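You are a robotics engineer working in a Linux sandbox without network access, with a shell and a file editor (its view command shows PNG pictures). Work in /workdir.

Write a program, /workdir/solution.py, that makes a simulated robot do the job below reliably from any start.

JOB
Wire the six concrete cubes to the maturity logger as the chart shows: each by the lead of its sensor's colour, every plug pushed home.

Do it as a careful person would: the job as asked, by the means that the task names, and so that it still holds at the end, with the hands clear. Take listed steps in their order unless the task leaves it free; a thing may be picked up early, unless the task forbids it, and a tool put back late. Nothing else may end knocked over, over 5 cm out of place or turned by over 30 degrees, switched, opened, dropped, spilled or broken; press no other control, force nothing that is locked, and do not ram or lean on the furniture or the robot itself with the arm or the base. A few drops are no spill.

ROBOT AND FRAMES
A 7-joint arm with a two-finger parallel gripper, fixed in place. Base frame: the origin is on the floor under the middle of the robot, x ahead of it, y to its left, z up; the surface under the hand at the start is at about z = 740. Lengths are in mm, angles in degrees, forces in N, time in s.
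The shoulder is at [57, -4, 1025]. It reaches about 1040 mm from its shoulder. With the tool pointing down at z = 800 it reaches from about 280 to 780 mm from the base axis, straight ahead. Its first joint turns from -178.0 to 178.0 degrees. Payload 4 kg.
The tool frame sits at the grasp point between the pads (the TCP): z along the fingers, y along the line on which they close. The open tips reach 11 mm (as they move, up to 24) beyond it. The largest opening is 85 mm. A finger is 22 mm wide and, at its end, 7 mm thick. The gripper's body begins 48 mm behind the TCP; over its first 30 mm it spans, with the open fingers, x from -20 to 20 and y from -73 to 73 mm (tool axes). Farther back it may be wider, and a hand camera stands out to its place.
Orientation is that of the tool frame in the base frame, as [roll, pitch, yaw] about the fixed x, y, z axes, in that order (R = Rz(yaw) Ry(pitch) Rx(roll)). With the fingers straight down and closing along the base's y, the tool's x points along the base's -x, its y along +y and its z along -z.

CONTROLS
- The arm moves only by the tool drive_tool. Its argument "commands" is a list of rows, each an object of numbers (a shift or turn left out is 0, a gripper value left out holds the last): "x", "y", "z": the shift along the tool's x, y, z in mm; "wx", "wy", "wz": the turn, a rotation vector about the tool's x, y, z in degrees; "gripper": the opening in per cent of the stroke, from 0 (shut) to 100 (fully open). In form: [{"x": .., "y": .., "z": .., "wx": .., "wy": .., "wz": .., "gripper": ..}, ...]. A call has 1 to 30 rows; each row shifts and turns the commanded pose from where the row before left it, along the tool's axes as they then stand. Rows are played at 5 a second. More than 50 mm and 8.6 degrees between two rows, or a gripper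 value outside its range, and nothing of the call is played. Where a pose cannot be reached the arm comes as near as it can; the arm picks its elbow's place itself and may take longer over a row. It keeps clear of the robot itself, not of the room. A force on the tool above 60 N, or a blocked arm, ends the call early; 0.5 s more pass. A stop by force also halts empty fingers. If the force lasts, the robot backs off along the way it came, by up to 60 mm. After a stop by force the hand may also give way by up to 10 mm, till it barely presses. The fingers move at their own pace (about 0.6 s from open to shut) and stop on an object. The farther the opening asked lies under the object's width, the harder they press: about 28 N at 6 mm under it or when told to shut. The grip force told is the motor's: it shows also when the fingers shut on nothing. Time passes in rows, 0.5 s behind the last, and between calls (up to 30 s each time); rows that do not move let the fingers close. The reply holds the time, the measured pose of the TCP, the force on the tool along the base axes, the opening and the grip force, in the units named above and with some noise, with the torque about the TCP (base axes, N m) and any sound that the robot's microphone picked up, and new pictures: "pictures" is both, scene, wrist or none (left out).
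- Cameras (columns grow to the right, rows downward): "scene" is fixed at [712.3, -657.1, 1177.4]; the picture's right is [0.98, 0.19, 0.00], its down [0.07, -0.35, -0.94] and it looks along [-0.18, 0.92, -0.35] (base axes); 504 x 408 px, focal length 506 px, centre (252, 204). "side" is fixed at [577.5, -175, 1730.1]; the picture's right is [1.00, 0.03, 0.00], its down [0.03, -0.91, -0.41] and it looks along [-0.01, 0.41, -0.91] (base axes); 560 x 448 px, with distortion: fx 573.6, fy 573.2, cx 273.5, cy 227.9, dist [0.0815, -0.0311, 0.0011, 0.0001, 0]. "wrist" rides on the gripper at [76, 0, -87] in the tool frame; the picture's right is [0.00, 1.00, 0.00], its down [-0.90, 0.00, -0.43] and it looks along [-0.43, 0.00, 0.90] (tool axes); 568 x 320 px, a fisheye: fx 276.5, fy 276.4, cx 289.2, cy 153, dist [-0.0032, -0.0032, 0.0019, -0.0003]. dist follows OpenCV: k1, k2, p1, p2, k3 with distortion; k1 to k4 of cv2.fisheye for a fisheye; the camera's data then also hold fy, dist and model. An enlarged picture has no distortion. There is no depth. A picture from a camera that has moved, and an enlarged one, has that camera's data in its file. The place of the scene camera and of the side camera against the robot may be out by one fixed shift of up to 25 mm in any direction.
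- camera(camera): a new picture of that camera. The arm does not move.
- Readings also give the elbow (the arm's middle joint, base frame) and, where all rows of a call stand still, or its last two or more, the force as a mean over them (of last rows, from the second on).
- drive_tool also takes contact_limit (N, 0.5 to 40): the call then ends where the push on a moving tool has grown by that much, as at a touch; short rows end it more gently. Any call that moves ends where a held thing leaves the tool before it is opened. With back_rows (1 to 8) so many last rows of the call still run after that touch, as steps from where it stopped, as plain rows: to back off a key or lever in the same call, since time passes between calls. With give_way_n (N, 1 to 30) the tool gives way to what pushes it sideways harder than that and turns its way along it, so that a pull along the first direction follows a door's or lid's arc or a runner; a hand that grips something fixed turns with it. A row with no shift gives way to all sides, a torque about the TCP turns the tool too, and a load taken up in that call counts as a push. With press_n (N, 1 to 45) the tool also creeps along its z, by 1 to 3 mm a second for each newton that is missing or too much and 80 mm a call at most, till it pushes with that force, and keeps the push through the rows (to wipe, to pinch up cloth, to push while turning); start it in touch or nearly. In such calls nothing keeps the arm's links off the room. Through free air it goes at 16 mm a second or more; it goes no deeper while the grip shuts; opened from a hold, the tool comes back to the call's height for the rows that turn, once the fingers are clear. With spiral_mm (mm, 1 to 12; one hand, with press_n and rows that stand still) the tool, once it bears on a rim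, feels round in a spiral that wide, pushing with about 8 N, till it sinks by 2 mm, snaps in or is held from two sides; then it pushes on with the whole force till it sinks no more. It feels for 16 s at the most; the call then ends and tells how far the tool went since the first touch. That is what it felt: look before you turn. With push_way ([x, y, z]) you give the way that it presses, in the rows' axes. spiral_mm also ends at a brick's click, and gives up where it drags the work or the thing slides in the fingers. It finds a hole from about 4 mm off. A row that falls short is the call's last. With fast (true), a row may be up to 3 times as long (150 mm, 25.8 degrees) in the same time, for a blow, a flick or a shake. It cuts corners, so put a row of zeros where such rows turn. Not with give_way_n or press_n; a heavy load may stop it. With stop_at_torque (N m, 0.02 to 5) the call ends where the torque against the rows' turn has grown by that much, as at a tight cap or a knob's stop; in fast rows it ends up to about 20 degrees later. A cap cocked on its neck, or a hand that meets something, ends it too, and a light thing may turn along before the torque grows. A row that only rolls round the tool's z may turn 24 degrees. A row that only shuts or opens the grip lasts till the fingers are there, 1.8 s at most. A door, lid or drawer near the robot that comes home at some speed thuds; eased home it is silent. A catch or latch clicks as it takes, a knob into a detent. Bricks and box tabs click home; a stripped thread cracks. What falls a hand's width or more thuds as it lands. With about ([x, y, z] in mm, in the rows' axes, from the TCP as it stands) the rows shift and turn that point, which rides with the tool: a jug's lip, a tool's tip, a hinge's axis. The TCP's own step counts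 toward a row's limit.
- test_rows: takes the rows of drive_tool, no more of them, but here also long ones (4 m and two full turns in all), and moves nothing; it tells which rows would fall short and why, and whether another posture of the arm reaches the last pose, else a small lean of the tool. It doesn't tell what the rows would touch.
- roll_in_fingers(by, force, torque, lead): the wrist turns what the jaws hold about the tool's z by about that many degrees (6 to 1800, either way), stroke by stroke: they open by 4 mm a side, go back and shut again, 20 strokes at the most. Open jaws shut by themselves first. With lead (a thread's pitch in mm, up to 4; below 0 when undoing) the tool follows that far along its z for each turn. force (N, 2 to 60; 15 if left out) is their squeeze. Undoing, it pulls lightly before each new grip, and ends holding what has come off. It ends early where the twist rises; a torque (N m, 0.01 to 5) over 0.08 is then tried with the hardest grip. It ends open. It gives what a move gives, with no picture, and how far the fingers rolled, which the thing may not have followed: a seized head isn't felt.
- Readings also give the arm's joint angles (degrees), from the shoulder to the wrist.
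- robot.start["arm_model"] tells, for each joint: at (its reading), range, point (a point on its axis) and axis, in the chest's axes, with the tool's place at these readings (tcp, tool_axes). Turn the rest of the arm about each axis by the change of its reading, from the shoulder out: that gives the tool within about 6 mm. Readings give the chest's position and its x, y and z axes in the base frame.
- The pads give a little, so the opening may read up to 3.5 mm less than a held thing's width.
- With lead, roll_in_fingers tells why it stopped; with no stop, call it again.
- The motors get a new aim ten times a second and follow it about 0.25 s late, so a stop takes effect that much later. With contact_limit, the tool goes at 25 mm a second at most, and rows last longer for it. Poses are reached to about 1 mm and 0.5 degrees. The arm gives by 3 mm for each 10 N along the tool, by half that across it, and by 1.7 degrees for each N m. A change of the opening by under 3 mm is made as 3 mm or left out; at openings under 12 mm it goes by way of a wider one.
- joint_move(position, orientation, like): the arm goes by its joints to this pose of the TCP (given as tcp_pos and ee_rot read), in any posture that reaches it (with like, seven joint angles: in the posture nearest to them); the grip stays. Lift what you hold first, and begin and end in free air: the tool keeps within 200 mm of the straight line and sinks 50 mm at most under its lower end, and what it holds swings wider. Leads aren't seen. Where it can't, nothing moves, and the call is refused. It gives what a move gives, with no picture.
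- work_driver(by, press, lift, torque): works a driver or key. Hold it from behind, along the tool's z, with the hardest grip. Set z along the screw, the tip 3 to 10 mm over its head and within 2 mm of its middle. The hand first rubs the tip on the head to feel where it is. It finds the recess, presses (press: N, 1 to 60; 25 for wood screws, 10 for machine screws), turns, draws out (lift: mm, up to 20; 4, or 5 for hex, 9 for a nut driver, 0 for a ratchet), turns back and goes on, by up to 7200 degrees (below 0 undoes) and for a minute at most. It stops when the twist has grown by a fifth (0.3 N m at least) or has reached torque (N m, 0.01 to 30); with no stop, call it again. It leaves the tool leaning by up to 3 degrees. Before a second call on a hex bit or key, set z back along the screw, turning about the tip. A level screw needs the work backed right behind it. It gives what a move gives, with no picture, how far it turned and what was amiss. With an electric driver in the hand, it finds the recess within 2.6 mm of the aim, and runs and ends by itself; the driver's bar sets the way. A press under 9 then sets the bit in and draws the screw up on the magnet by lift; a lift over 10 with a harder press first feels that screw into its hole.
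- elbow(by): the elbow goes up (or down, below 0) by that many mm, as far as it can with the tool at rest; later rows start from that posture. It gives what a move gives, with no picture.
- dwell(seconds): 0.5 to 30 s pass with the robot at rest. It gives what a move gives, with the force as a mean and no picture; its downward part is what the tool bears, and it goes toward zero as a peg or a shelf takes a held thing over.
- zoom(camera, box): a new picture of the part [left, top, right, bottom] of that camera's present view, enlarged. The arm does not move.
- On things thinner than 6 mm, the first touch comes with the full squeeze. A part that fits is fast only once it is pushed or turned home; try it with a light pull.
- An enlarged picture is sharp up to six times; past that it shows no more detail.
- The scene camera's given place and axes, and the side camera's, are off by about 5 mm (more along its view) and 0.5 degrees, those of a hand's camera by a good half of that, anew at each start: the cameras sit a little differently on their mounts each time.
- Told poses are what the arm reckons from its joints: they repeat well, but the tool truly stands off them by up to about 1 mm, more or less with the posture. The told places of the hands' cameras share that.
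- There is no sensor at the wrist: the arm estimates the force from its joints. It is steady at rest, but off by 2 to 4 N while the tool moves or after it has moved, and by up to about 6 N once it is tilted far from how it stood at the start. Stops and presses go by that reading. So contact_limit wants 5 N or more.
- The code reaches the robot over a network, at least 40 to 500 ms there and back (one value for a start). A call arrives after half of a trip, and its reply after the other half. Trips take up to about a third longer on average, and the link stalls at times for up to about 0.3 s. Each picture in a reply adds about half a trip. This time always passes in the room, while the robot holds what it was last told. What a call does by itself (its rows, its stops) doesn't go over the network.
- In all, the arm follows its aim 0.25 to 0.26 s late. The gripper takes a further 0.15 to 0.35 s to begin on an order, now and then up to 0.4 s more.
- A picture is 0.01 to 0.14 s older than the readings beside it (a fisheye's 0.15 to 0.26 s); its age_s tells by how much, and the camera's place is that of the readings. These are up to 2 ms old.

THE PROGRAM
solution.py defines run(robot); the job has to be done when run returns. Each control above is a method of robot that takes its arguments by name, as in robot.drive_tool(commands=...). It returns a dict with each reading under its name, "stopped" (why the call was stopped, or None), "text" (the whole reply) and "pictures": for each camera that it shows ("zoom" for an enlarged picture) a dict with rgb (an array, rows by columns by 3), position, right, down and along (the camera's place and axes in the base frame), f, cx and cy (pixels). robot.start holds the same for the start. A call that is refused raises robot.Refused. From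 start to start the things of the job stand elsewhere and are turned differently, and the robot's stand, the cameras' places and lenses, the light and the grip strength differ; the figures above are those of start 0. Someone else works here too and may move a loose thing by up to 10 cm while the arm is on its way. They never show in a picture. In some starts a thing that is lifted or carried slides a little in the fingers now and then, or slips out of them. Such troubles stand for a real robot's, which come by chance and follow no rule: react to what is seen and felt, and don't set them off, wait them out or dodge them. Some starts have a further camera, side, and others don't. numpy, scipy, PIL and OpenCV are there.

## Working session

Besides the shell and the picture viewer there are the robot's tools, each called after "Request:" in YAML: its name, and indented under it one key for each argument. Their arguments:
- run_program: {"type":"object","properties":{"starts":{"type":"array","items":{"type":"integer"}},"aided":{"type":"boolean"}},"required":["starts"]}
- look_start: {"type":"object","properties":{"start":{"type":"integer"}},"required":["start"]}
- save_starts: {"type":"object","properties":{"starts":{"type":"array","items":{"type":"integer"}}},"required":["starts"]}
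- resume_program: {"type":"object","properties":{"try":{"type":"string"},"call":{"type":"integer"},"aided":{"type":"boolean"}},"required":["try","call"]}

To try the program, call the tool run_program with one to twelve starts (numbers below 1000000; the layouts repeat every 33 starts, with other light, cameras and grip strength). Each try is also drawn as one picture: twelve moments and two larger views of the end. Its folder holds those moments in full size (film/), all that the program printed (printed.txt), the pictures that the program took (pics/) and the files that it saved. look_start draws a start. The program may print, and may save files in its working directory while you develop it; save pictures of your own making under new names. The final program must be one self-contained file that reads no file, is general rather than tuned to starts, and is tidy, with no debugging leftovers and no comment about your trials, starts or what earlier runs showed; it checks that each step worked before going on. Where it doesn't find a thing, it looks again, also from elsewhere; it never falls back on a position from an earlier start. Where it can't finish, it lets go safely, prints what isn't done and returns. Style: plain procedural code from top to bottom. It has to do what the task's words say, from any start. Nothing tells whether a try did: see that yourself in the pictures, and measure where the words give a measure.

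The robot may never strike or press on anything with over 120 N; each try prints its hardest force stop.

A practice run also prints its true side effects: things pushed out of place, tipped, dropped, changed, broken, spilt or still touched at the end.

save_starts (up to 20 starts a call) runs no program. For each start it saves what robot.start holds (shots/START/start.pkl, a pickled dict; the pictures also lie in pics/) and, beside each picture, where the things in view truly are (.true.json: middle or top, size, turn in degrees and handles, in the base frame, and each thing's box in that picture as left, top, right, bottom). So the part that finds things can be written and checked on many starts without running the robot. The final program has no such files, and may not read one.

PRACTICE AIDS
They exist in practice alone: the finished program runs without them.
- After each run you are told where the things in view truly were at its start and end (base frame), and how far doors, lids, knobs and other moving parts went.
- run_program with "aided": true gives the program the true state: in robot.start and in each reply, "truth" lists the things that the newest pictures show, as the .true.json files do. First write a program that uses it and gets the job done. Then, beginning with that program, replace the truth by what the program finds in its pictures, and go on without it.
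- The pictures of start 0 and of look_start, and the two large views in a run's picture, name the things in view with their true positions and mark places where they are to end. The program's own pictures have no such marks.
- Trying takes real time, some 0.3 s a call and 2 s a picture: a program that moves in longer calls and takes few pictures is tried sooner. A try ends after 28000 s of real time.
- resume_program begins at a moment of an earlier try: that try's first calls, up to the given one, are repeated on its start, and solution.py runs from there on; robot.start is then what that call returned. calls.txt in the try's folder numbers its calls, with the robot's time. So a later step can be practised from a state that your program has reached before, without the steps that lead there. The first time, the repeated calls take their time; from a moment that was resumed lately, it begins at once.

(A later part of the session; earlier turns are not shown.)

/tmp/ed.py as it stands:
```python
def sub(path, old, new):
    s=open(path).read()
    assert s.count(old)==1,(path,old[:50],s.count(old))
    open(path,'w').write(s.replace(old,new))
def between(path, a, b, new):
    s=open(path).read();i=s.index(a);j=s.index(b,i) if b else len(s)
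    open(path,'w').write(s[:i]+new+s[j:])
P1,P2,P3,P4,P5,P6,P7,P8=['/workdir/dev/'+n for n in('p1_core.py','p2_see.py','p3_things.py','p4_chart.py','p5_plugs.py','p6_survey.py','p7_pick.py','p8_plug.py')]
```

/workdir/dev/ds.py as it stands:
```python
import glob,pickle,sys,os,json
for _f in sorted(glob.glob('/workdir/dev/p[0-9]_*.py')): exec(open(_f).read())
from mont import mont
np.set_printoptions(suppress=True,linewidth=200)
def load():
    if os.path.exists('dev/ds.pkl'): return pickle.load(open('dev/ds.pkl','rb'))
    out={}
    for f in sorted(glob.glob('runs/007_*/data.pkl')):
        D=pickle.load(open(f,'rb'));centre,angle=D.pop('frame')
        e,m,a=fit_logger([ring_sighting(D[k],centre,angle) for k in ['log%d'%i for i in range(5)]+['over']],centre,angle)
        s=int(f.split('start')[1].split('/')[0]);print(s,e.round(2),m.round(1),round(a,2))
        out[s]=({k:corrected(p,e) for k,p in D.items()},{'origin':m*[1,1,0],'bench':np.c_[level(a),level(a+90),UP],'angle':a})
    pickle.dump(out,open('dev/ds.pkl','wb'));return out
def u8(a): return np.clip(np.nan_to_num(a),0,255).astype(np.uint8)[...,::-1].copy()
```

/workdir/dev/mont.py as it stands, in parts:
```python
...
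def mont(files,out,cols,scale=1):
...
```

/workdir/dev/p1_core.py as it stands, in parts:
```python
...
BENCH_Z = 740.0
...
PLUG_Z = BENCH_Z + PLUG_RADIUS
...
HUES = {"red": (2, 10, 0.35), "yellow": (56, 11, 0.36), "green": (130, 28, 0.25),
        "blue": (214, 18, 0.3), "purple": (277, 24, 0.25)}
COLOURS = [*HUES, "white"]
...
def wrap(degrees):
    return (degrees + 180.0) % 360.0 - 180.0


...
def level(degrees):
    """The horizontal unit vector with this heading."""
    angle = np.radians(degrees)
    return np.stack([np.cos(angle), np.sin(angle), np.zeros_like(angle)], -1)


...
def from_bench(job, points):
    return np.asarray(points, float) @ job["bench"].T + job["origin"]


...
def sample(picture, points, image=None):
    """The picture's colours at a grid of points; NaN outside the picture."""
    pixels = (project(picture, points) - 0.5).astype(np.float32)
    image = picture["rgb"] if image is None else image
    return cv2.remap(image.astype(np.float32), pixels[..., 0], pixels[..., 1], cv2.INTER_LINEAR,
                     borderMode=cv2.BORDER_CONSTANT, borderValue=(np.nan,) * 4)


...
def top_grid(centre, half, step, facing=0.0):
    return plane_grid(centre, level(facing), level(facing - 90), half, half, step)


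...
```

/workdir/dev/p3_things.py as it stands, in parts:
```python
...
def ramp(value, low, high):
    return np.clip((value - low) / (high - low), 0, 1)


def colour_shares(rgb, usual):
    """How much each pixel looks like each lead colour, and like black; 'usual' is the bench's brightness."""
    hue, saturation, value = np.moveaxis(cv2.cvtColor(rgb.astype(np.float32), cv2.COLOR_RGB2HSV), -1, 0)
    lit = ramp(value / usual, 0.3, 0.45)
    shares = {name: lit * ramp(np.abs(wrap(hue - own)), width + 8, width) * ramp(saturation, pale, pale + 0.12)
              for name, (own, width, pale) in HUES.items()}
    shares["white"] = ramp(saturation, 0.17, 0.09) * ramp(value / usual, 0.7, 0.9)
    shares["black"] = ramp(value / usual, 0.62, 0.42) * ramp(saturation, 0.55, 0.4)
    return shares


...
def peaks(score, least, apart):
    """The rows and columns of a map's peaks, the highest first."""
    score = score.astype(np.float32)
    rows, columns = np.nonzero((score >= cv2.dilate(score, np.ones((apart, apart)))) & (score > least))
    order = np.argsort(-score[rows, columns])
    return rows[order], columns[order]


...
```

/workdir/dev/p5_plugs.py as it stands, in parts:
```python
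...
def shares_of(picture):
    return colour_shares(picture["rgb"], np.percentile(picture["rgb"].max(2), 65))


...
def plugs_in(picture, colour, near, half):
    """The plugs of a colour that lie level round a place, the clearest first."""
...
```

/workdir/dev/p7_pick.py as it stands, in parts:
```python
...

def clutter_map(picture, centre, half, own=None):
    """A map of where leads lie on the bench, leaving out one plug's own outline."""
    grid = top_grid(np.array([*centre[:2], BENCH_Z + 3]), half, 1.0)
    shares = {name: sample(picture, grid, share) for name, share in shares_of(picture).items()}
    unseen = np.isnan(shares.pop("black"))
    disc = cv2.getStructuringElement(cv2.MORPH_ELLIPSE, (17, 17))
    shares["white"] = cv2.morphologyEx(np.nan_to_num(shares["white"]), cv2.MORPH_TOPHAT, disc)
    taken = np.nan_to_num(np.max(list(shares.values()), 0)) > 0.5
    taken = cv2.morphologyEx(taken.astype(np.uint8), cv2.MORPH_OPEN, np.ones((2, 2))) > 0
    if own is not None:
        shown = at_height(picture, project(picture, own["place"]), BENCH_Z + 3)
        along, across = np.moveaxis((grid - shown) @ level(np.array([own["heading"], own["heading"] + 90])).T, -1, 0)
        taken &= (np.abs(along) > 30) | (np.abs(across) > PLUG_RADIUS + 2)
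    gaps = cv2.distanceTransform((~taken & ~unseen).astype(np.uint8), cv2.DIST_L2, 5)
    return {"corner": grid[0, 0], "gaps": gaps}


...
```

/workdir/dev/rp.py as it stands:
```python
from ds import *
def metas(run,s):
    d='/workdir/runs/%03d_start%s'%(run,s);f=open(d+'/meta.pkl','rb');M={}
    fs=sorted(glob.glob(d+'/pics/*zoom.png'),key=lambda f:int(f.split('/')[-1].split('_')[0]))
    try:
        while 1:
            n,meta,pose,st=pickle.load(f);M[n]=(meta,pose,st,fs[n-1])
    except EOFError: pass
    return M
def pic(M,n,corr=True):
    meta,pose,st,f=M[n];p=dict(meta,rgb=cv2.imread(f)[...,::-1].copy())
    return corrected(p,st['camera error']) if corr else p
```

View /workdir/dev/b.png

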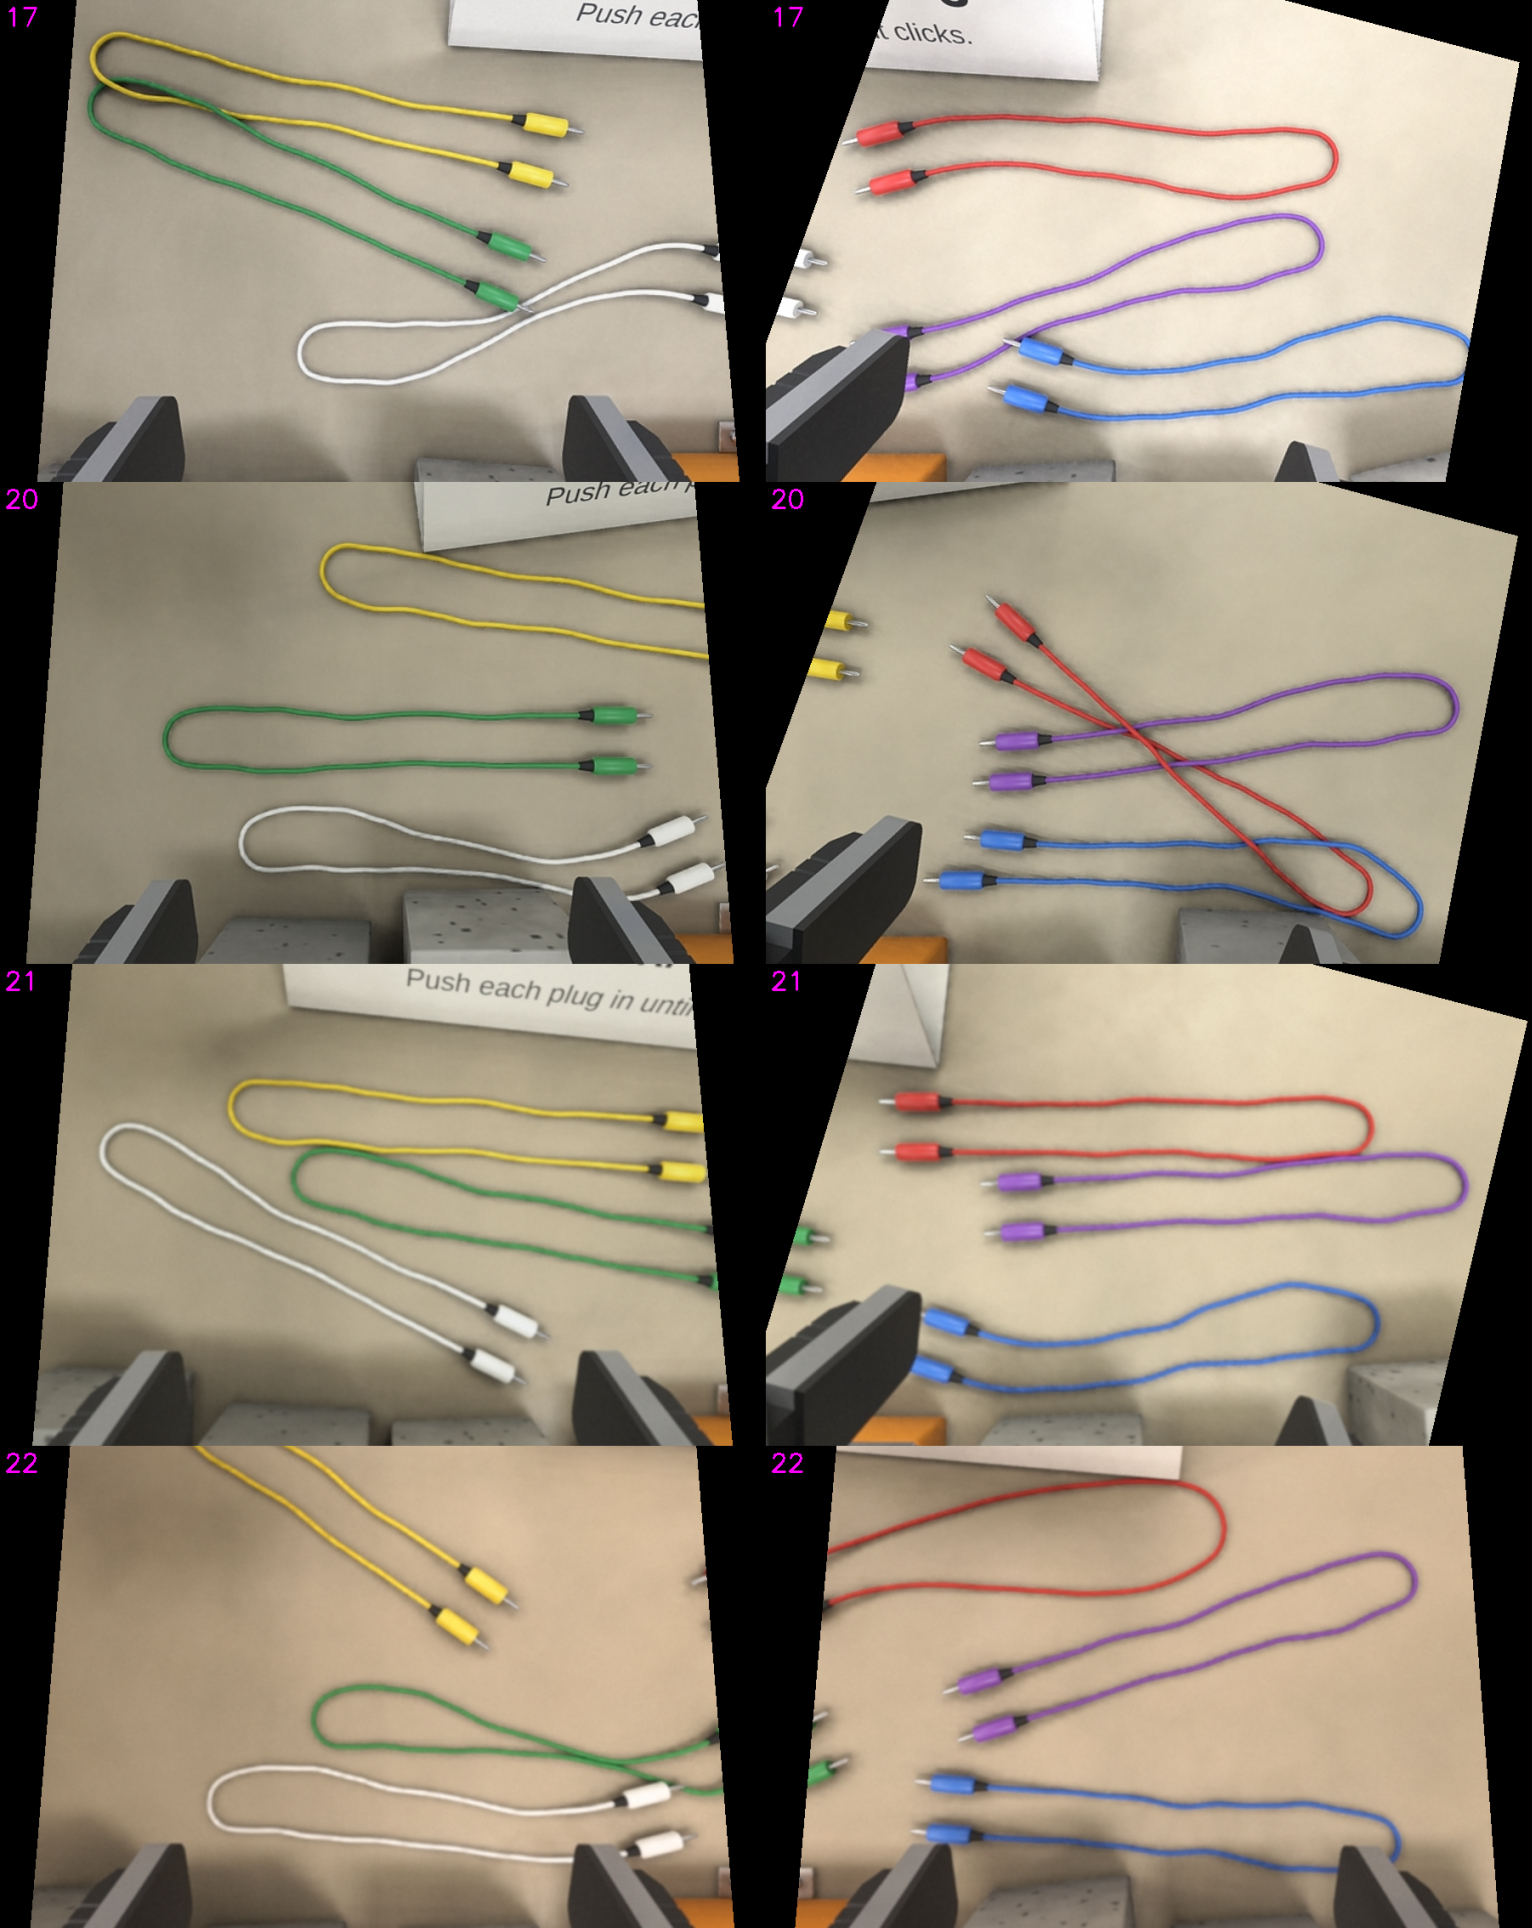

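View /workdir/dev/a.png

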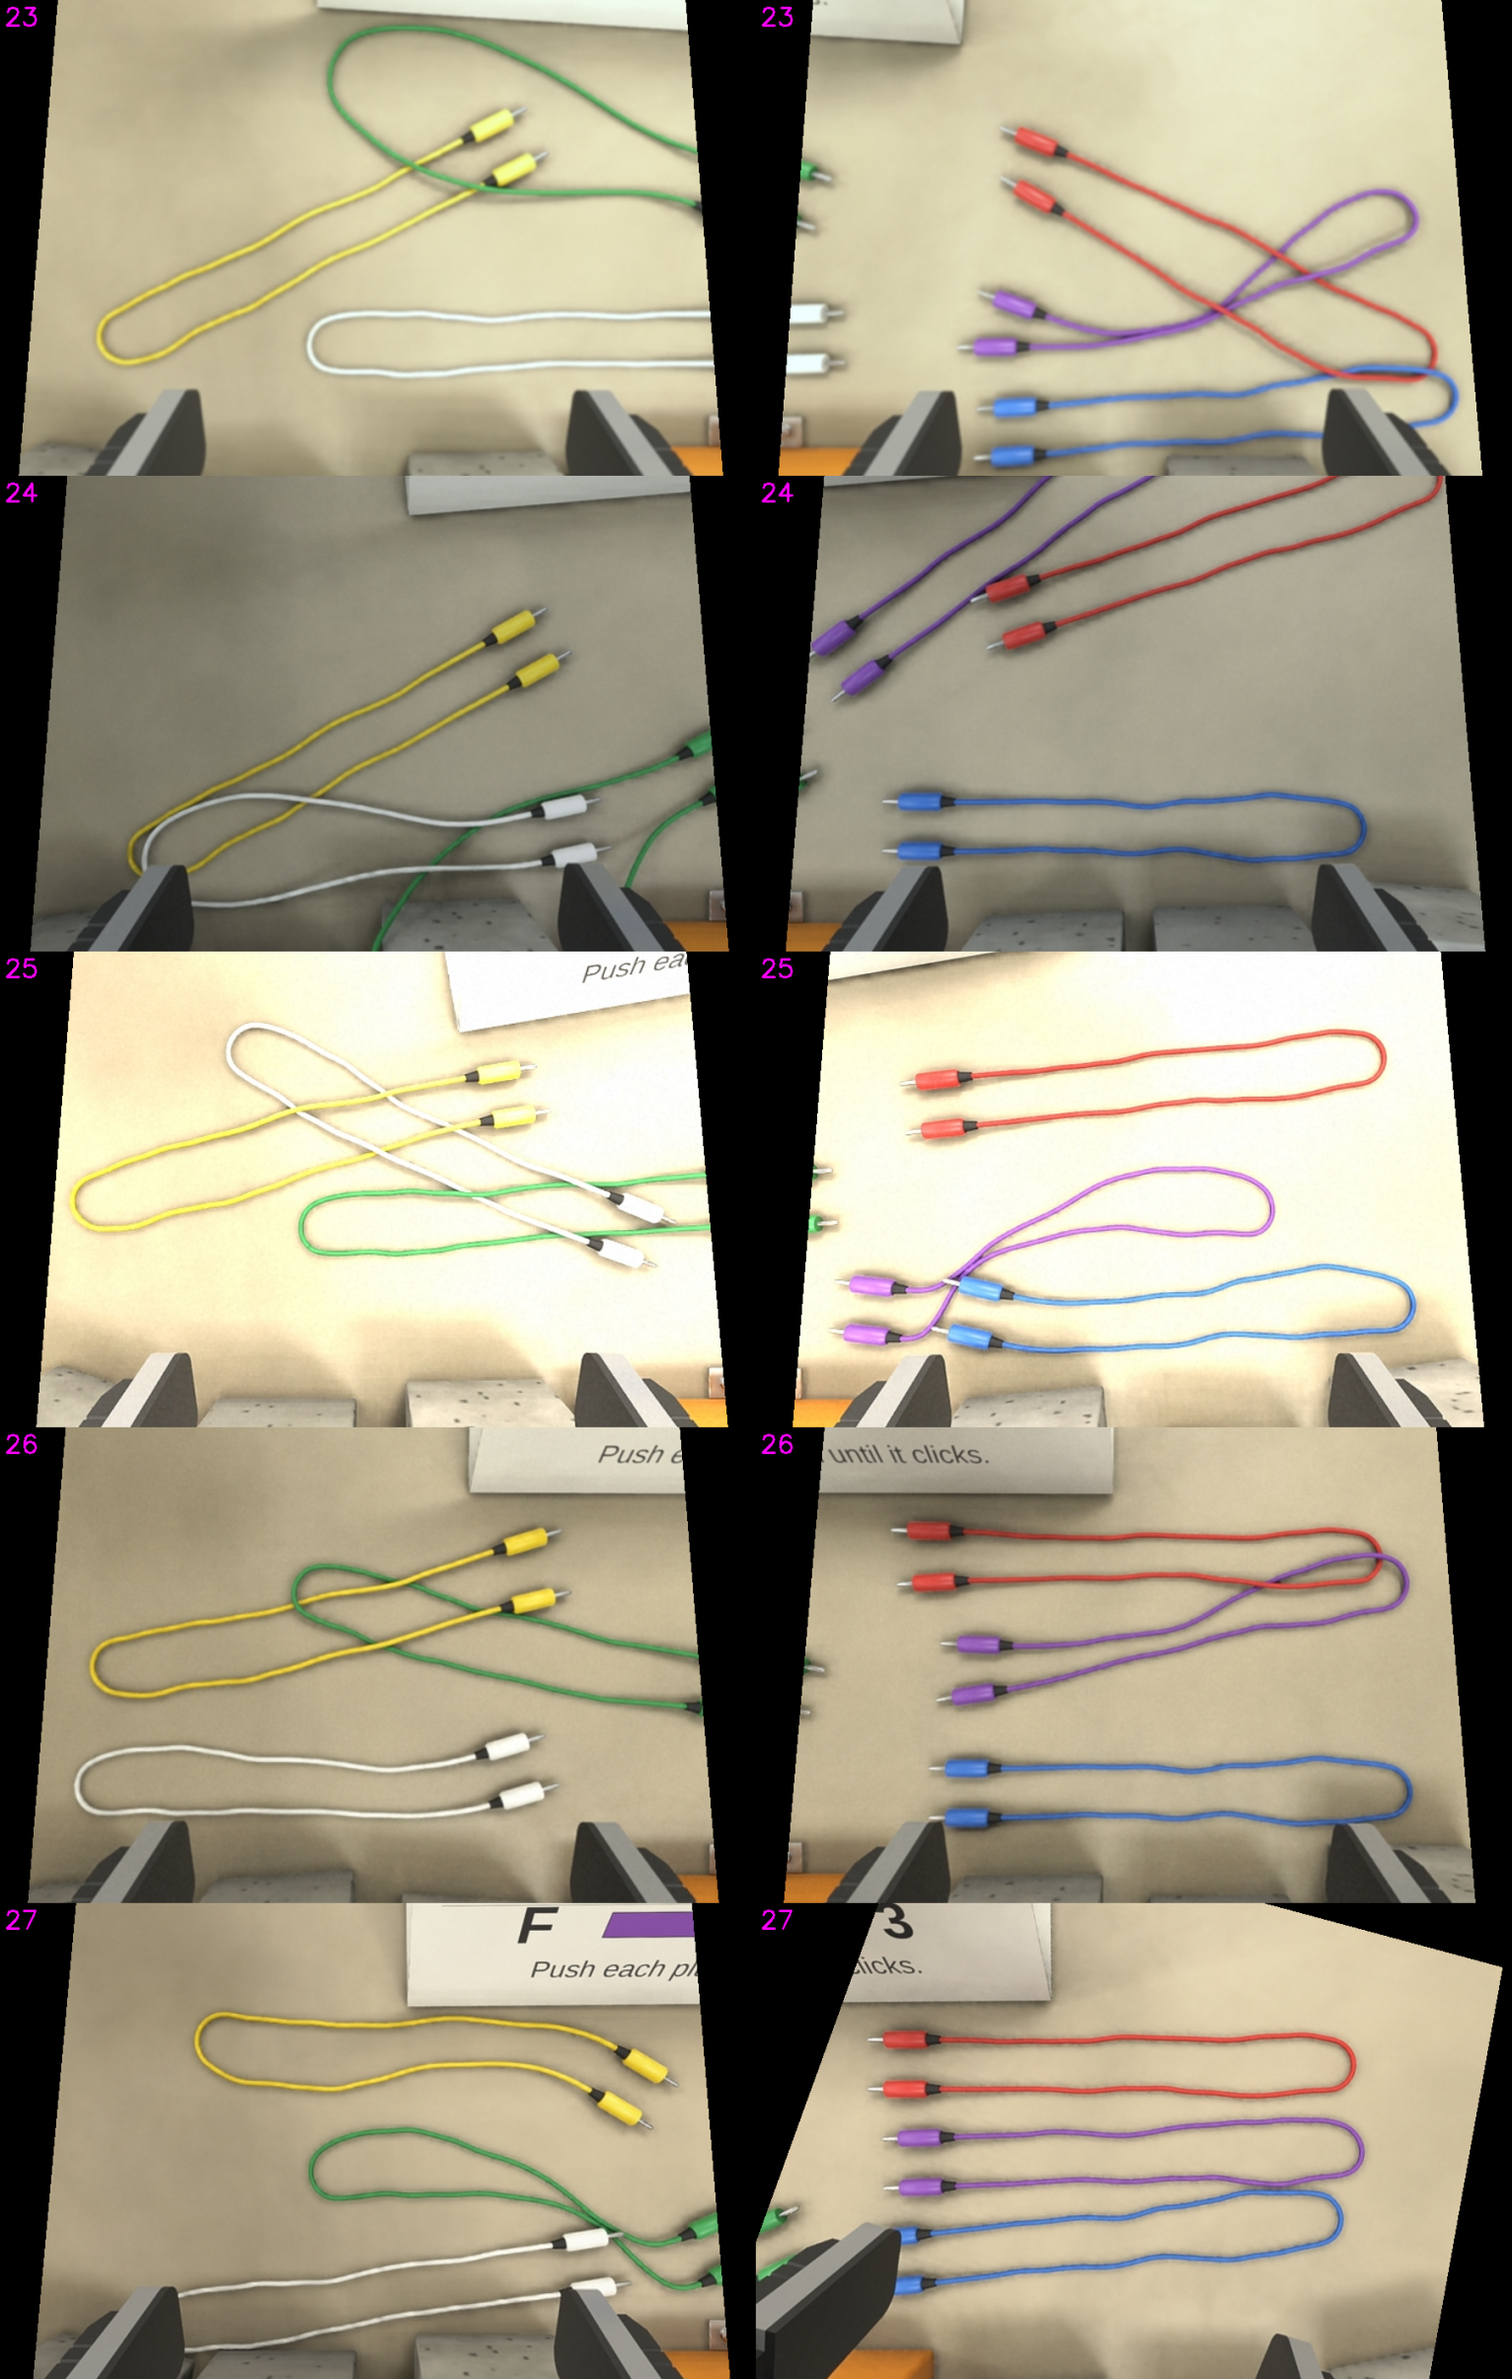

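```bash
cd /workdir; cat dev/ed.py; cat > /tmp/e2.py <<'EOF'
import sys; sys.path.insert(0,'/workdir/dev')
from ed import *
sub(P7,'''def clutter_map(picture, centre, half, own=None):
    """A map of where leads lie on the bench, leaving out one plug's own outline."""
    grid = top_grid(np.array([*centre[:2], BENCH_Z + 3]), half, 1.0)
    shares = {name: sample(picture, grid, share) for name, share in shares_of(picture).items()}
    unseen = np.isnan(shares.pop("black"))
    disc = cv2.getStructuringElement(cv2.MORPH_ELLIPSE, (17, 17))
    shares["white"] = cv2.morphologyEx(np.nan_to_num(shares["white"]), cv2.MORPH_TOPHAT, disc)
    taken = np.nan_to_num(np.max(list(shares.values()), 0)) > 0.5
    taken = cv2.morphologyEx(taken.astype(np.uint8), cv2.MORPH_OPEN, np.ones((2, 2))) > 0
''','''def lead_masks(picture, grid):
    """For each colour, where its lead shows on a grid of points."""
    shares = {name: np.nan_to_num(sample(picture, grid, share)) for name, share in shares_of(picture).items()}
    disc = cv2.getStructuringElement(cv2.MORPH_ELLIPSE, (17, 17))
    shares["white"] = cv2.morphologyEx(shares["white"], cv2.MORPH_TOPHAT, disc)
    return [cv2.morphologyEx(np.uint8(shares[name] > 0.5), cv2.MORPH_OPEN, np.ones((2, 2))) for name in COLOURS]


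def stroke(length, angle):
    """A mask of a straight line."""
    end = np.round(length // 2 * level(angle)[:2]).astype(int)
    return cv2.line(np.zeros((length, length), np.uint8), length // 2 - end, length // 2 + end, 1)


def crossings(picture, centre, half):
    """For each two colours, how often the first one's lead lies on the second one's, which it then cuts in two."""
    masks = lead_masks(picture, top_grid(np.array([*centre[:2], BENCH_Z + 3]), half, 1.0))
    counts = np.zeros((len(masks), len(masks)))
    for under, mask in enumerate(masks):
        cuts = np.zeros_like(mask)
        for angle in np.arange(0, 180, 10.0):
            strands = cv2.morphologyEx(mask, cv2.MORPH_OPEN, stroke(13, angle))
            cuts |= cv2.morphologyEx(strands, cv2.MORPH_CLOSE, stroke(33, angle)) & (1 - mask)
        for over, other in enumerate(masks):
            stats = cv2.connectedComponentsWithStats(cv2.dilate(cuts & other, np.ones((3, 3))))[2]
            counts[over, under] = np.sum(stats[1:, cv2.CC_STAT_AREA] > 20)
    return counts


def clutter_map(picture, centre, half, own=None):
    """A map of where leads lie on the bench, leaving out one plug's own outline."""
    grid = top_grid(np.array([*centre[:2], BENCH_Z + 3]), half, 1.0)
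    taken, unseen = np.any(lead_masks(picture, grid), 0), np.isnan(sample(picture, grid)[..., 0])
''')
EOF
python3 /tmp/e2.py; cat > dev/t23.py <<'EOF'
from rp import *
import sys,time
for s in sys.argv[1:]:
    M=metas(19,s)
    out=[]
    for n in (11,12):
        p=pic(M,n); job=M[n][2]
        c=from_bench(job,[-250 if n==11 else 250,200,BENCH_Z+3])
        t=time.time();C=crossings(p,c,250)
        out+=['%s/%s:%d'%(COLOURS[i][0],COLOURS[j][0],C[i,j]) for i,j in zip(*np.nonzero(C))]
        out.append('|')
    print(s,*out,round(time.time()-t,2))
    for n in (11,12):
        p=pic(M,n); job=M[n][2]
        c=from_bench(job,[-250 if n==11 else 250,200,PLUG_Z])
        print('    ',{col[0]:[round(q['score'],2) for q in plugs_in(p,col,c,250)] for col in (['white','green','yellow'] if n==11 else ['blue','purple','red'])})
EOF
python3 dev/t23.py 12 14 16 17 20 21 22 23 24 25 26 27 | sed 's/np.float..//g'
```

```text
def sub(path, old, new):
    s=open(path).read()
    assert s.count(old)==1,(path,old[:50],s.count(old))
    open(path,'w').write(s.replace(old,new))
def between(path, a, b, new):
    s=open(path).read();i=s.index(a);j=s.index(b,i) if b else len(s)
    open(path,'w').write(s[:i]+new+s[j:])
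P1,P2,P3,P4,P5,P6,P7,P8=['/workdir/dev/'+n for n in('p1_core.py','p2_see.py','p3_things.py','p4_chart.py','p5_plugs.py','p6_survey.py','p7_pick.py','p8_plug.py')]
12 g/y:2 w/r:1 | p/r:1 | 0.23
     {'w': [(0.98), (0.97), (0.43), (0.41), (0.24)], 'g': [], 'y': [(0.81), (0.81), (0.49), (0.42), (0.29)]}
     {'b': [(0.99), (0.99), (0.3), (0.27), (0.22)], 'p': [(1.0), (0.99), (0.3), (0.29)], 'r': [(0.97), (0.97), (0.44), (0.42), (0.22)]}
14 y/g:1 g/y:1 | | 0.22
     {'w': [(0.99), (0.49), (0.43), (0.28), (0.24)], 'g': [(1.0), (1.0), (0.38), (0.34)], 'y': [(0.9), (0.89), (0.53), (0.51), (0.25)]}
     {'b': [(0.99), (0.95), (0.33), (0.31), (0.21)], 'p': [(0.99), (0.99), (0.31), (0.3)], 'r': [(0.43), (0.42), (0.25), (0.2), (0.19)]}
16 w/r:1 w/g:4 | p/r:3 | 0.2
     {'w': [(0.99), (0.99), (0.4), (0.38), (0.31)], 'g': [(0.37), (0.22), (0.21), (0.21), (0.21)], 'y': [(0.92), (0.9), (0.49), (0.48), (0.26)]}
     {'b': [(0.89), (0.35), (0.34), (0.32), (0.2)], 'p': [(1.0), (0.99), (0.33), (0.32)], 'r': [(0.98), (0.96), (0.43), (0.42), (0.23)]}
17 y/g:1 g/y:1 g/w:1 | b/p:1 w/p:1 | 0.23
     {'w': [(0.49), (0.42), (0.41), (0.41), (0.35)], 'g': [(1.0), (0.99), (0.34), (0.34), (0.28)], 'y': [(0.96), (0.94), (0.46), (0.45), (0.4)]}
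     {'b': [(0.99), (0.89), (0.37), (0.37), (0.35)], 'p': [(0.36), (0.36), (0.3), (0.3), (0.26)], 'r': [(0.97), (0.9), (0.38), (0.35)]}
20 r/w:1 w/r:2 | r/b:1 r/p:2 b/r:1 p/r:2 w/y:1 | 0.23
     {'w': [(0.97), (0.95), (0.54), (0.42), (0.21)], 'g': [(1.0), (0.99), (0.38), (0.37)], 'y': [(0.31), (0.31), (0.25), (0.24), (0.22)]}
     {'b': [(0.99), (0.98), (0.36), (0.35), (0.27)], 'p': [(0.99), (0.99), (0.35), (0.34), (0.22)], 'r': [(0.99), (0.99), (0.41), (0.41), (0.39)]}
21 w/r:1 | | 0.26
     {'w': [(0.94), (0.92), (0.49), (0.45), (0.22)], 'g': [(0.37), (0.33)], 'y': [(0.84), (0.81), (0.54), (0.53), (0.25)]}
     {'b': [(0.99), (0.98), (0.38), (0.38), (0.36)], 'p': [(1.0), (0.99), (0.29), (0.29)], 'r': [(0.95), (0.85), (0.42), (0.39), (0.19)]}
22 | | 0.22
     {'w': [(0.97), (0.93), (0.34), (0.33), (0.23)], 'g': [(0.33), (0.31)], 'y': [(0.94), (0.93), (0.46), (0.45), (0.2)]}
     {'b': [(0.99), (0.94), (0.37), (0.37), (0.36)], 'p': [(0.99), (0.99), (0.29), (0.29)], 'r': [(0.42), (0.29), (0.28), (0.22), (0.21)]}
23 g/y:2 | r/b:1 r/p:1 p/r:1 | 0.22
     {'w': [(0.37), (0.37), (0.36), (0.33), (0.31)], 'g': [(0.32), (0.29), (0.24), (0.21)], 'y': [(0.54), (0.51), (0.43), (0.37), (0.2)]}
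     {'b': [(1.0), (0.92), (0.33), (0.31), (0.27)], 'p': [(0.99), (0.99), (0.37), (0.27), (0.27)], 'r': [(0.98), (0.98), (0.4), (0.4), (0.3)]}
24 y/w:1 w/y:2 w/g:2 | w/b:1 w/p:1 | 0.22
     {'w': [(0.88), (0.8), (0.47), (0.39), (0.29)], 'g': [(0.6), (0.47), (0.39), (0.35), (0.34)], 'y': [(0.91), (0.91), (0.5), (0.49), (0.39)]}
     {'b': [(0.99), (0.99), (0.4), (0.35), (0.29)], 'p': [(0.98), (0.97), (0.32), (0.32), (0.31)], 'r': [(0.98), (0.93), (0.39), (0.38), (0.16)]}
25 y/w:2 g/w:4 w/y:1 w/g:2 | b/p:1 w/b:2 w/p:2 | 0.23
     {'w': [(0.93), (0.88), (0.52), (0.51), (0.35)], 'g': [(0.29), (0.25), (0.24), (0.2)], 'y': [(0.41), (0.38), (0.23), (0.21), (0.2)]}
     {'b': [(0.94), (0.89), (0.33), (0.3), (0.26)], 'p': [(0.89), (0.86), (0.36), (0.29), (0.28)], 'r': [(0.97), (0.94), (0.37), (0.37)]}
26 y/g:3 g/y:2 | | 0.23
     {'w': [(0.99), (0.99), (0.4), (0.2), (0.14)], 'g': [(0.38), (0.29), (0.21)], 'y': [(0.85), (0.83), (0.54), (0.54), (0.27)]}
     {'b': [(1.0), (0.92), (0.34), (0.34), (0.34)], 'p': [(1.0), (1.0), (0.31), (0.31)], 'r': [(0.96), (0.76), (0.41), (0.38), (0.22)]}
27 w/g:1 | | 0.23
     {'w': [(1.0), (0.65), (0.44), (0.38), (0.15)], 'g': [(0.64), (0.35), (0.34), (0.33), (0.24)], 'y': [(0.91), (0.91), (0.49), (0.48), (0.32)]}
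     {'b': [(0.67), (0.43), (0.43), (0.34), (0.33)], 'p': [(0.99), (0.99), (0.32), (0.32)], 'r': [(0.97), (0.9), (0.42), (0.38)]}
```

```bash
cd /workdir; cat > dev/t24.py <<'EOF'
from rp import *
import sys,time
ims=[]
PAL=np.array([[255,0,0],[255,255,0],[0,200,0],[0,0,255],[200,0,255],[255,255,255]],float)
for s,n,u,v in [(12,11,-300,260),(26,12,375,265),(26,11,-250,240),(25,11,-220,255),(23,11,-220,255),(16,12,280,255)]:
    M=metas(19,s)
    p=pic(M,n); job=M[n][2]
    c=from_bench(job,[u,v,BENCH_Z+3])
    g=top_grid(c,75,1.0,job['angle'])
    im=u8(sample(p,top_grid(c,75,1/3,job['angle'])))
    ms=lead_masks(p,g)
    col=sum(m[...,None]*PAL[i] for i,m in enumerate(ms))
    ims+=[im,cv2.resize(u8(col),im.shape[:2],interpolation=cv2.INTER_NEAREST)]
    hsv=cv2.cvtColor(p['rgb'].astype(np.float32),cv2.COLOR_RGB2HSV)
    print(s,p['rgb'].shape,np.median(hsv.reshape(-1,3),0))
mont(ims,'dev/a.png',4,1.0)
EOF
python3 dev/t24.py
```

```text
12 (568, 568, 3) [ 37.77778      0.23831776 184.        ]
26 (568, 568, 3) [ 42.666668   0.225    182.      ]
26 (568, 568, 3) [ 43.255814     0.23626374 170.        ]
25 (568, 568, 3) [ 50.18182      0.15172414 254.        ]
23 (568, 568, 3) [ 49.090908     0.20353982 196.        ]
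16 (568, 568, 3) [ 35.76923      0.22274882 196.        ]
```

View /workdir/dev/a.png

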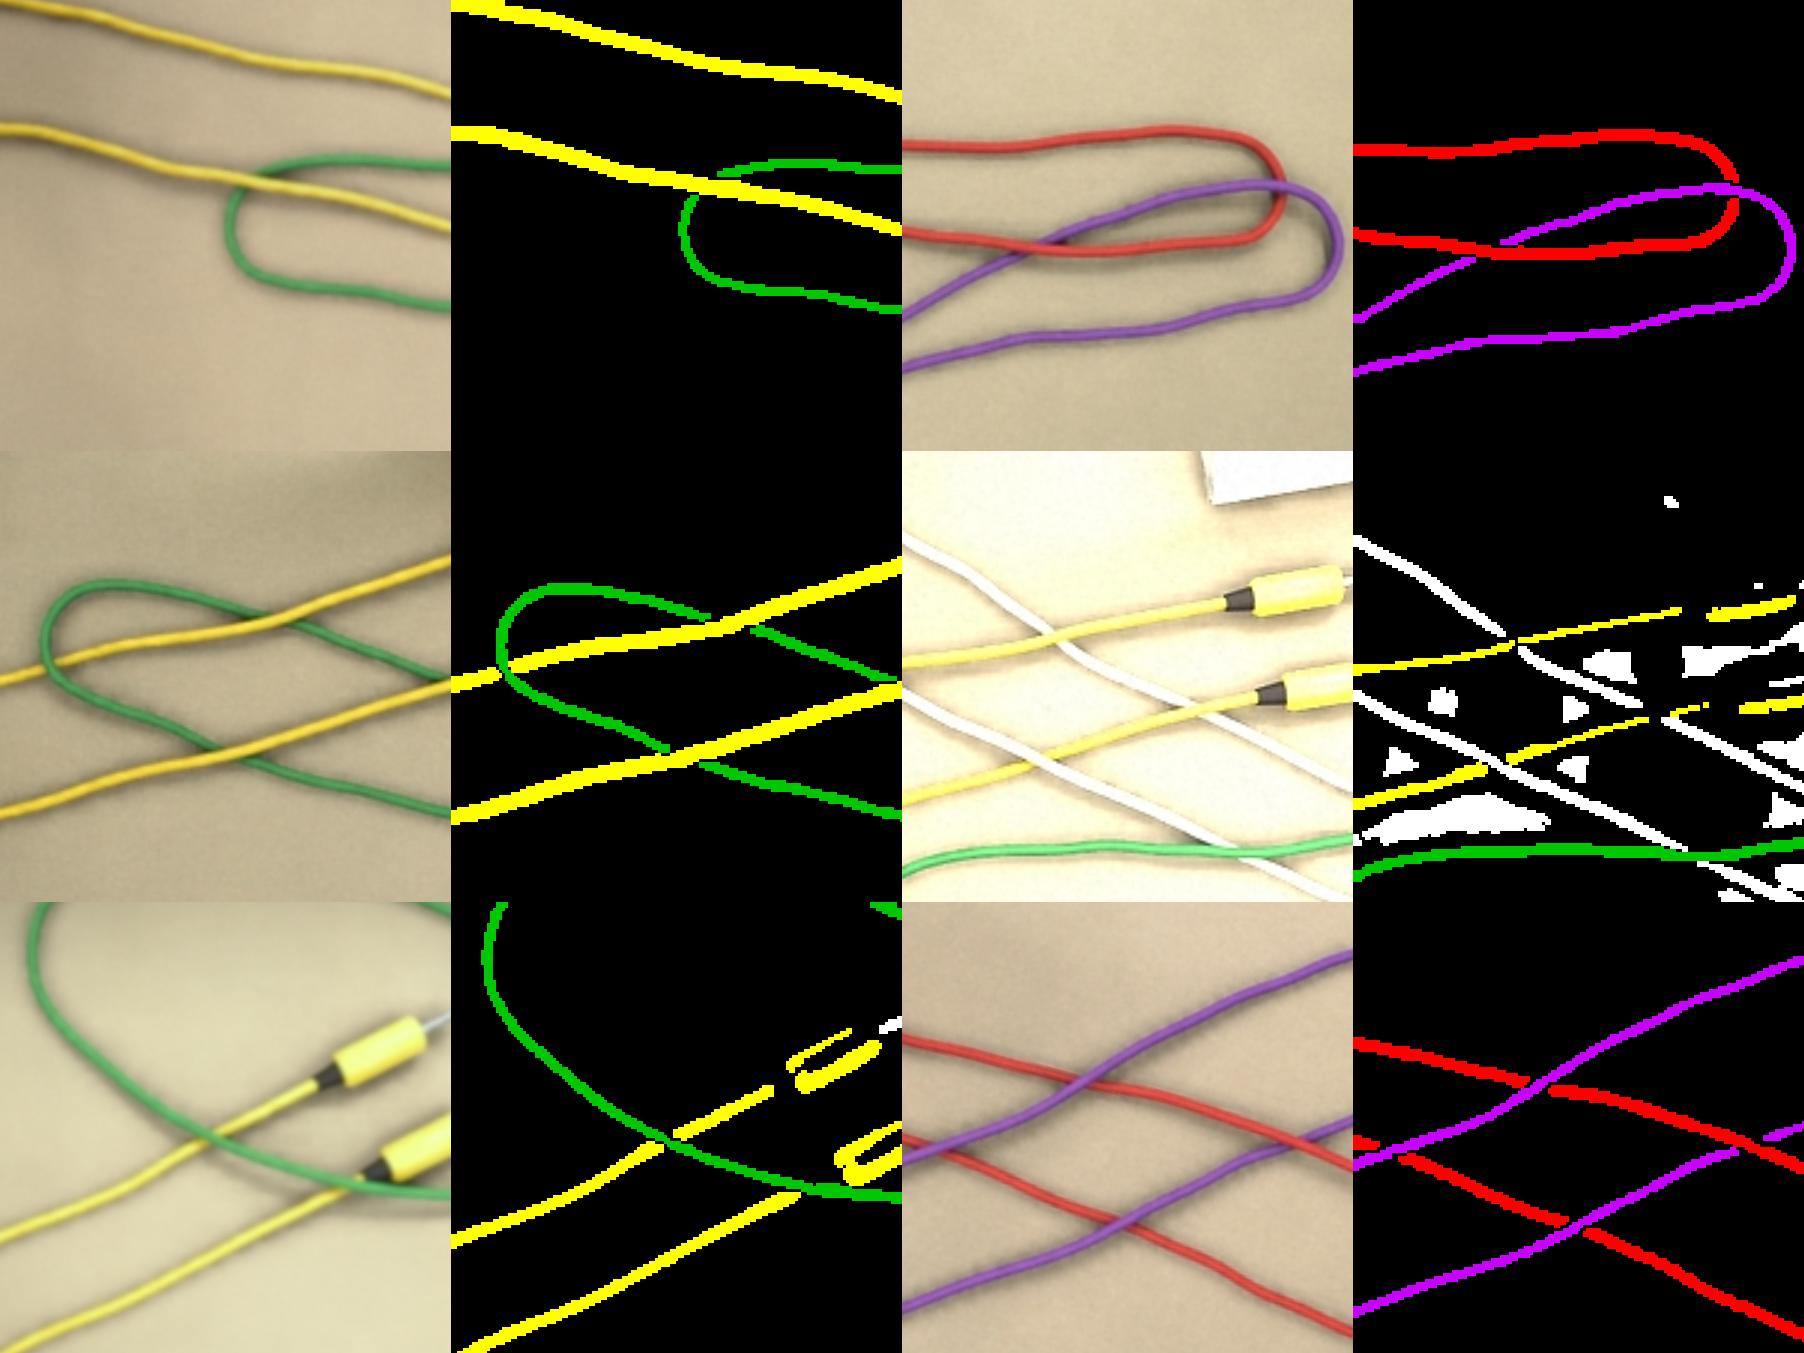

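```bash
cd /workdir; cat > /tmp/e3.py <<'EOF'
import sys; sys.path.insert(0,'/workdir/dev')
from ed import *
between(P7,'def stroke(length','def clutter_map','''def crossings(picture, centre, half):
    """For each two colours, how often the first one's lead lies on the second one's, which then seems to end beside it."""
    masks = lead_masks(picture, top_grid(np.array([*centre[:2], BENCH_Z + 3]), half, 1.0))
    downs, rights = np.mgrid[-12:13, -12:13]
    disc = np.hypot(downs, rights) < 12.5
    counts = np.zeros((len(masks), len(masks)))
    for under, mask in enumerate(masks):
        area, down, right = (cv2.filter2D(np.float32(mask), -1, np.float32(disc * part)) for part in (1, downs, rights))
        lopsided = mask * np.hypot(down, right) / np.maximum(area, 1) * (area > 18) * (area < 90)
        for row, column in zip(*peaks(lopsided, 4.0, 9)):
            beyond = np.array([[row], [column]]) - np.array([[down[row, column]], [right[row, column]]]) / area[row, column] * [0.5, 1, 1.5]
            rows, columns = np.clip(np.round(beyond).astype(int), 0, len(mask) - 1)
            counts[:, under] += [other is not mask and other[rows, columns].any() for other in masks]
    return counts / 2


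''')
sub(P3 if 'def colour_shares' in open(P3).read() else P2,'''    shares = {name: lit * ramp(np.abs(wrap(hue - own)), width + 8, width) * ramp(saturation, pale, pale + 0.12)
              for name, (own, width, pale) in HUES.items()}
''','''    tint = np.median(np.r_[0.2, saturation[(np.abs(hue - 45) < 25) & (saturation < 0.35) & (lit > 0.9)]])
    shares = {}
    for name, (own, width, pale) in HUES.items():
        pale = min(pale, max(tint, 0.14) + 0.08) if name == "yellow" else pale
        shares[name] = lit * ramp(np.abs(wrap(hue - own)), width + 8, width) * ramp(saturation, pale, pale + 0.12)
''')
EOF
python3 /tmp/e3.py; sed -i 's/%s\/%s:%d/%s\/%s:%.1f/' dev/t23.py; python3 dev/t23.py 12 14 16 17 20 21 22 23 24 25 26 27 | sed 's/np.float..//g' | grep -v "{'b'" | sed "s/{'w.*'y'/y/"; python3 dev/t24.py
```

```text
12 y/g:0.5 | r/p:0.5 r/w:1.0 b/w:1.0 p/r:0.5 p/w:1.5 w/b:0.5 | 0.34
     y: [(0.84), (0.84), (0.54), (0.48), (0.31)]}
14 r/w:0.5 y/g:1.0 | b/w:0.5 p/w:0.5 | 0.37
     y: [(0.88), (0.87), (0.55), (0.52), (0.26)]}
16 w/g:3.0 | r/p:0.5 r/w:0.5 g/w:0.5 p/r:1.0 p/w:0.5 | 0.37
     y: [(0.9), (0.88), (0.51), (0.5), (0.27)]}
17 y/g:0.5 y/w:1.0 g/w:0.5 | r/w:1.0 b/w:1.0 p/w:1.5 | 0.36
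     y: [(0.89), (0.87), (0.53), (0.52), (0.43)]}
20 r/w:0.5 g/w:1.0 | r/p:0.5 r/w:0.5 y/w:0.5 b/w:1.0 p/r:0.5 p/w:1.0 | 0.35
     y: [(0.34), (0.33), (0.27), (0.27), (0.24)]}
21 r/w:0.5 | r/w:1.0 g/w:0.5 p/w:1.0 | 0.36
     y: [(0.74), (0.74), (0.6), (0.6), (0.28)]}
22 | p/w:0.5 | 0.37
     y: [(0.94), (0.93), (0.46), (0.45), (0.21)]}
23 y/w:1.0 g/y:0.5 | r/b:1.0 r/w:1.0 g/w:0.5 p/r:0.5 p/w:1.0 | 0.37
     y: [(0.68), (0.66), (0.56), (0.44), (0.26)]}
24 y/w:1.0 g/w:1.5 w/y:0.5 w/g:1.5 | r/w:1.0 b/w:1.5 p/w:1.0 | 0.37
     y: [(0.79), (0.79), (0.59), (0.58), (0.46)]}
25 y/w:1.5 g/w:1.5 w/y:1.0 w/g:2.0 | r/w:1.0 b/w:2.0 p/w:0.5 | 0.36
     y: [(0.51), (0.48), (0.46), (0.45), (0.27)]}
26 y/g:3.0 | r/p:1.0 b/w:1.0 | 0.36
     y: [(0.81), (0.79), (0.57), (0.56), (0.28)]}
27 g/w:0.5 | p/w:1.0 | 0.38
     y: [(0.88), (0.88), (0.51), (0.51), (0.32)]}
12 (568, 568, 3) [ 37.77778      0.23831776 184.        ]
26 (568, 568, 3) [ 42.666668   0.225    182.      ]
26 (568, 568, 3) [ 43.255814     0.23626374 170.        ]
25 (568, 568, 3) [ 50.18182      0.15172414 254.        ]
23 (568, 568, 3) [ 49.090908     0.20353982 196.        ]
16 (568, 568, 3) [ 35.76923      0.22274882 196.        ]
```

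```bash
cd /workdir; cat > dev/t25.py <<'EOF'
from rp import *
ims=[]
for s in (12,21,23,24,25,26):
    M=metas(19,s)
    p=pic(M,11); job=M[11][2]
    q=plugs_in(p,'yellow',from_bench(job,[-250,200,PLUG_Z]),250)[0]
    g=top_grid(q['place'],50,1/3,job['angle'])
    sh=shares_of(p)
    hsv=cv2.cvtColor(p['rgb'].astype(np.float32),cv2.COLOR_RGB2HSV)
    ims+=[u8(sample(p,g)),u8(np.dstack([sample(p,g,sh['yellow']),sample(p,g,sh['black']),0*g[...,0]])*255),u8(np.dstack([sample(p,g,hsv[...,1])*400]*3))]
    pts=q['place']+np.arange(-12,13,2)[:,None]*level(q['heading']+90)
    print(s,np.round(sample(p,pts[None],hsv)[0].T,2))
    pts=q['place']+np.arange(-30,-14,2)[:,None]*level(q['heading'])
    print(' boot',np.round(sample(p,pts[None],hsv)[0].T,2),np.percentile(p['rgb'].max(2),65))
mont(ims,'dev/a.png',6,1.0)
EOF
python3 dev/t25.py
```

```text
12 [[ 38.23  38.48  39.29  45.94  50.03  53.02  57.41  58.81  58.59  56.18  44.16  35.34  37.72]
 [  0.27   0.29   0.33   0.61   0.76   0.62   0.44   0.43   0.43   0.47   0.35   0.26   0.26]
 [150.1  135.15 116.12 161.16 218.98 231.56 235.53 234.02 236.27 229.79 175.44 182.13 196.44]]
 boot [[ 53.27  52.98  52.71  41.96  27.14  27.93  46.11  55.04]
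 [  0.57   0.58   0.52   0.25   0.11   0.14   0.37   0.48]
 [233.01 226.73 158.66  67.13  65.59  66.61  73.11 196.82]] 194.0
21 [[ 43.91  41.93  42.14  48.67  51.71  54.41  55.44  54.88  53.49  49.9   41.51  41.8   41.55]
 [  0.22   0.24   0.31   0.58   0.71   0.6    0.56   0.61   0.66   0.57   0.33   0.24   0.22]
 [153.21 137.81 119.72 175.75 224.09 235.99 236.04 235.68 233.12 199.96 137.   158.36 173.7 ]]
 boot [[ 50.79  51.47  52.55  49.46  56.02  48.42  44.4   51.58]
 [  0.62   0.61   0.56   0.17   0.06   0.05   0.32   0.61]
 [205.43 204.12 121.99  59.    58.06  57.8   62.31 165.52]] 172.0
23 [[ 46.32  45.52  46.13  54.21  58.87  65.1   68.02  67.61  64.97  58.88  49.01  45.11  46.29]
 [  0.22   0.22   0.29   0.53   0.57   0.45   0.35   0.33   0.46   0.47   0.31   0.23   0.22]
 [173.94 154.88 135.71 183.78 239.75 254.61 255.   255.   252.3  220.51 166.85 184.12 203.16]]
 boot [[111.62  82.02  69.49  73.29  50.67  48.27  58.43  65.51]
 [  0.44   0.48   0.46   0.16   0.07   0.1    0.36   0.42]
 [192.56 205.48 140.36  70.01  72.86  74.41  89.5  226.29]] 206.0
24 [[ 45.84  46.58  46.82  52.4   52.94  54.98  55.19  55.07  54.    52.04  47.42  47.67  46.34]
 [  0.15   0.16   0.2    0.51   0.74   0.68   0.64   0.61   0.71   0.61   0.26   0.17   0.16]
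 [135.88 116.62  98.1  133.59 179.83 193.95 195.78 198.99 193.97 165.94 100.28 112.54 132.47]]
 boot [[ 53.87  54.83  55.21 151.52 183.98  33.54  54.24  55.02]
 [  0.66   0.63   0.55   0.04   0.02   0.01   0.49   0.55]
 [184.5  180.03  71.06  45.46  45.53  44.45  51.78 194.89]] 139.0
25 [[ 59.41  60.    60.    47.72  42.96  59.07  58.66  42.63  38.23  44.44  60.    63.1   60.38]
 [  0.14   0.14   0.14   0.21   0.27   0.32   0.49   0.32   0.28   0.24   0.15   0.12   0.1 ]
 [254.66 255.   255.   255.   240.27 255.   254.59 225.48 235.58 253.13 255.   254.72 254.56]]
 boot [[ 60.    60.    39.72  30.09  32.23  33.16  51.76  54.72]
 [  0.32   0.28   0.34   0.15   0.15   0.17   0.64   0.53]
 [254.93 255.    93.03 100.44  98.41 100.34 120.23 246.66]] 255.0
26 [[ 44.77  41.69  41.81  47.78  50.46  51.78  53.61  56.53  51.99  48.43  40.98  44.15  43.77]
 [  0.25   0.26   0.31   0.61   0.77   0.66   0.64   0.56   0.68   0.6    0.32   0.25   0.25]
 [137.78 124.79 108.59 171.98 229.04 253.41 252.95 255.   252.56 211.31 139.09 159.14 178.5 ]]
 boot [[ 50.76  50.74  49.01  43.71  54.28  41.16  44.61  50.32]
 [  0.71   0.68   0.64   0.12   0.06   0.11   0.53   0.6 ]
 [245.67 240.27 107.53  61.85  63.53  61.94  64.86 240.5 ]] 183.0
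```

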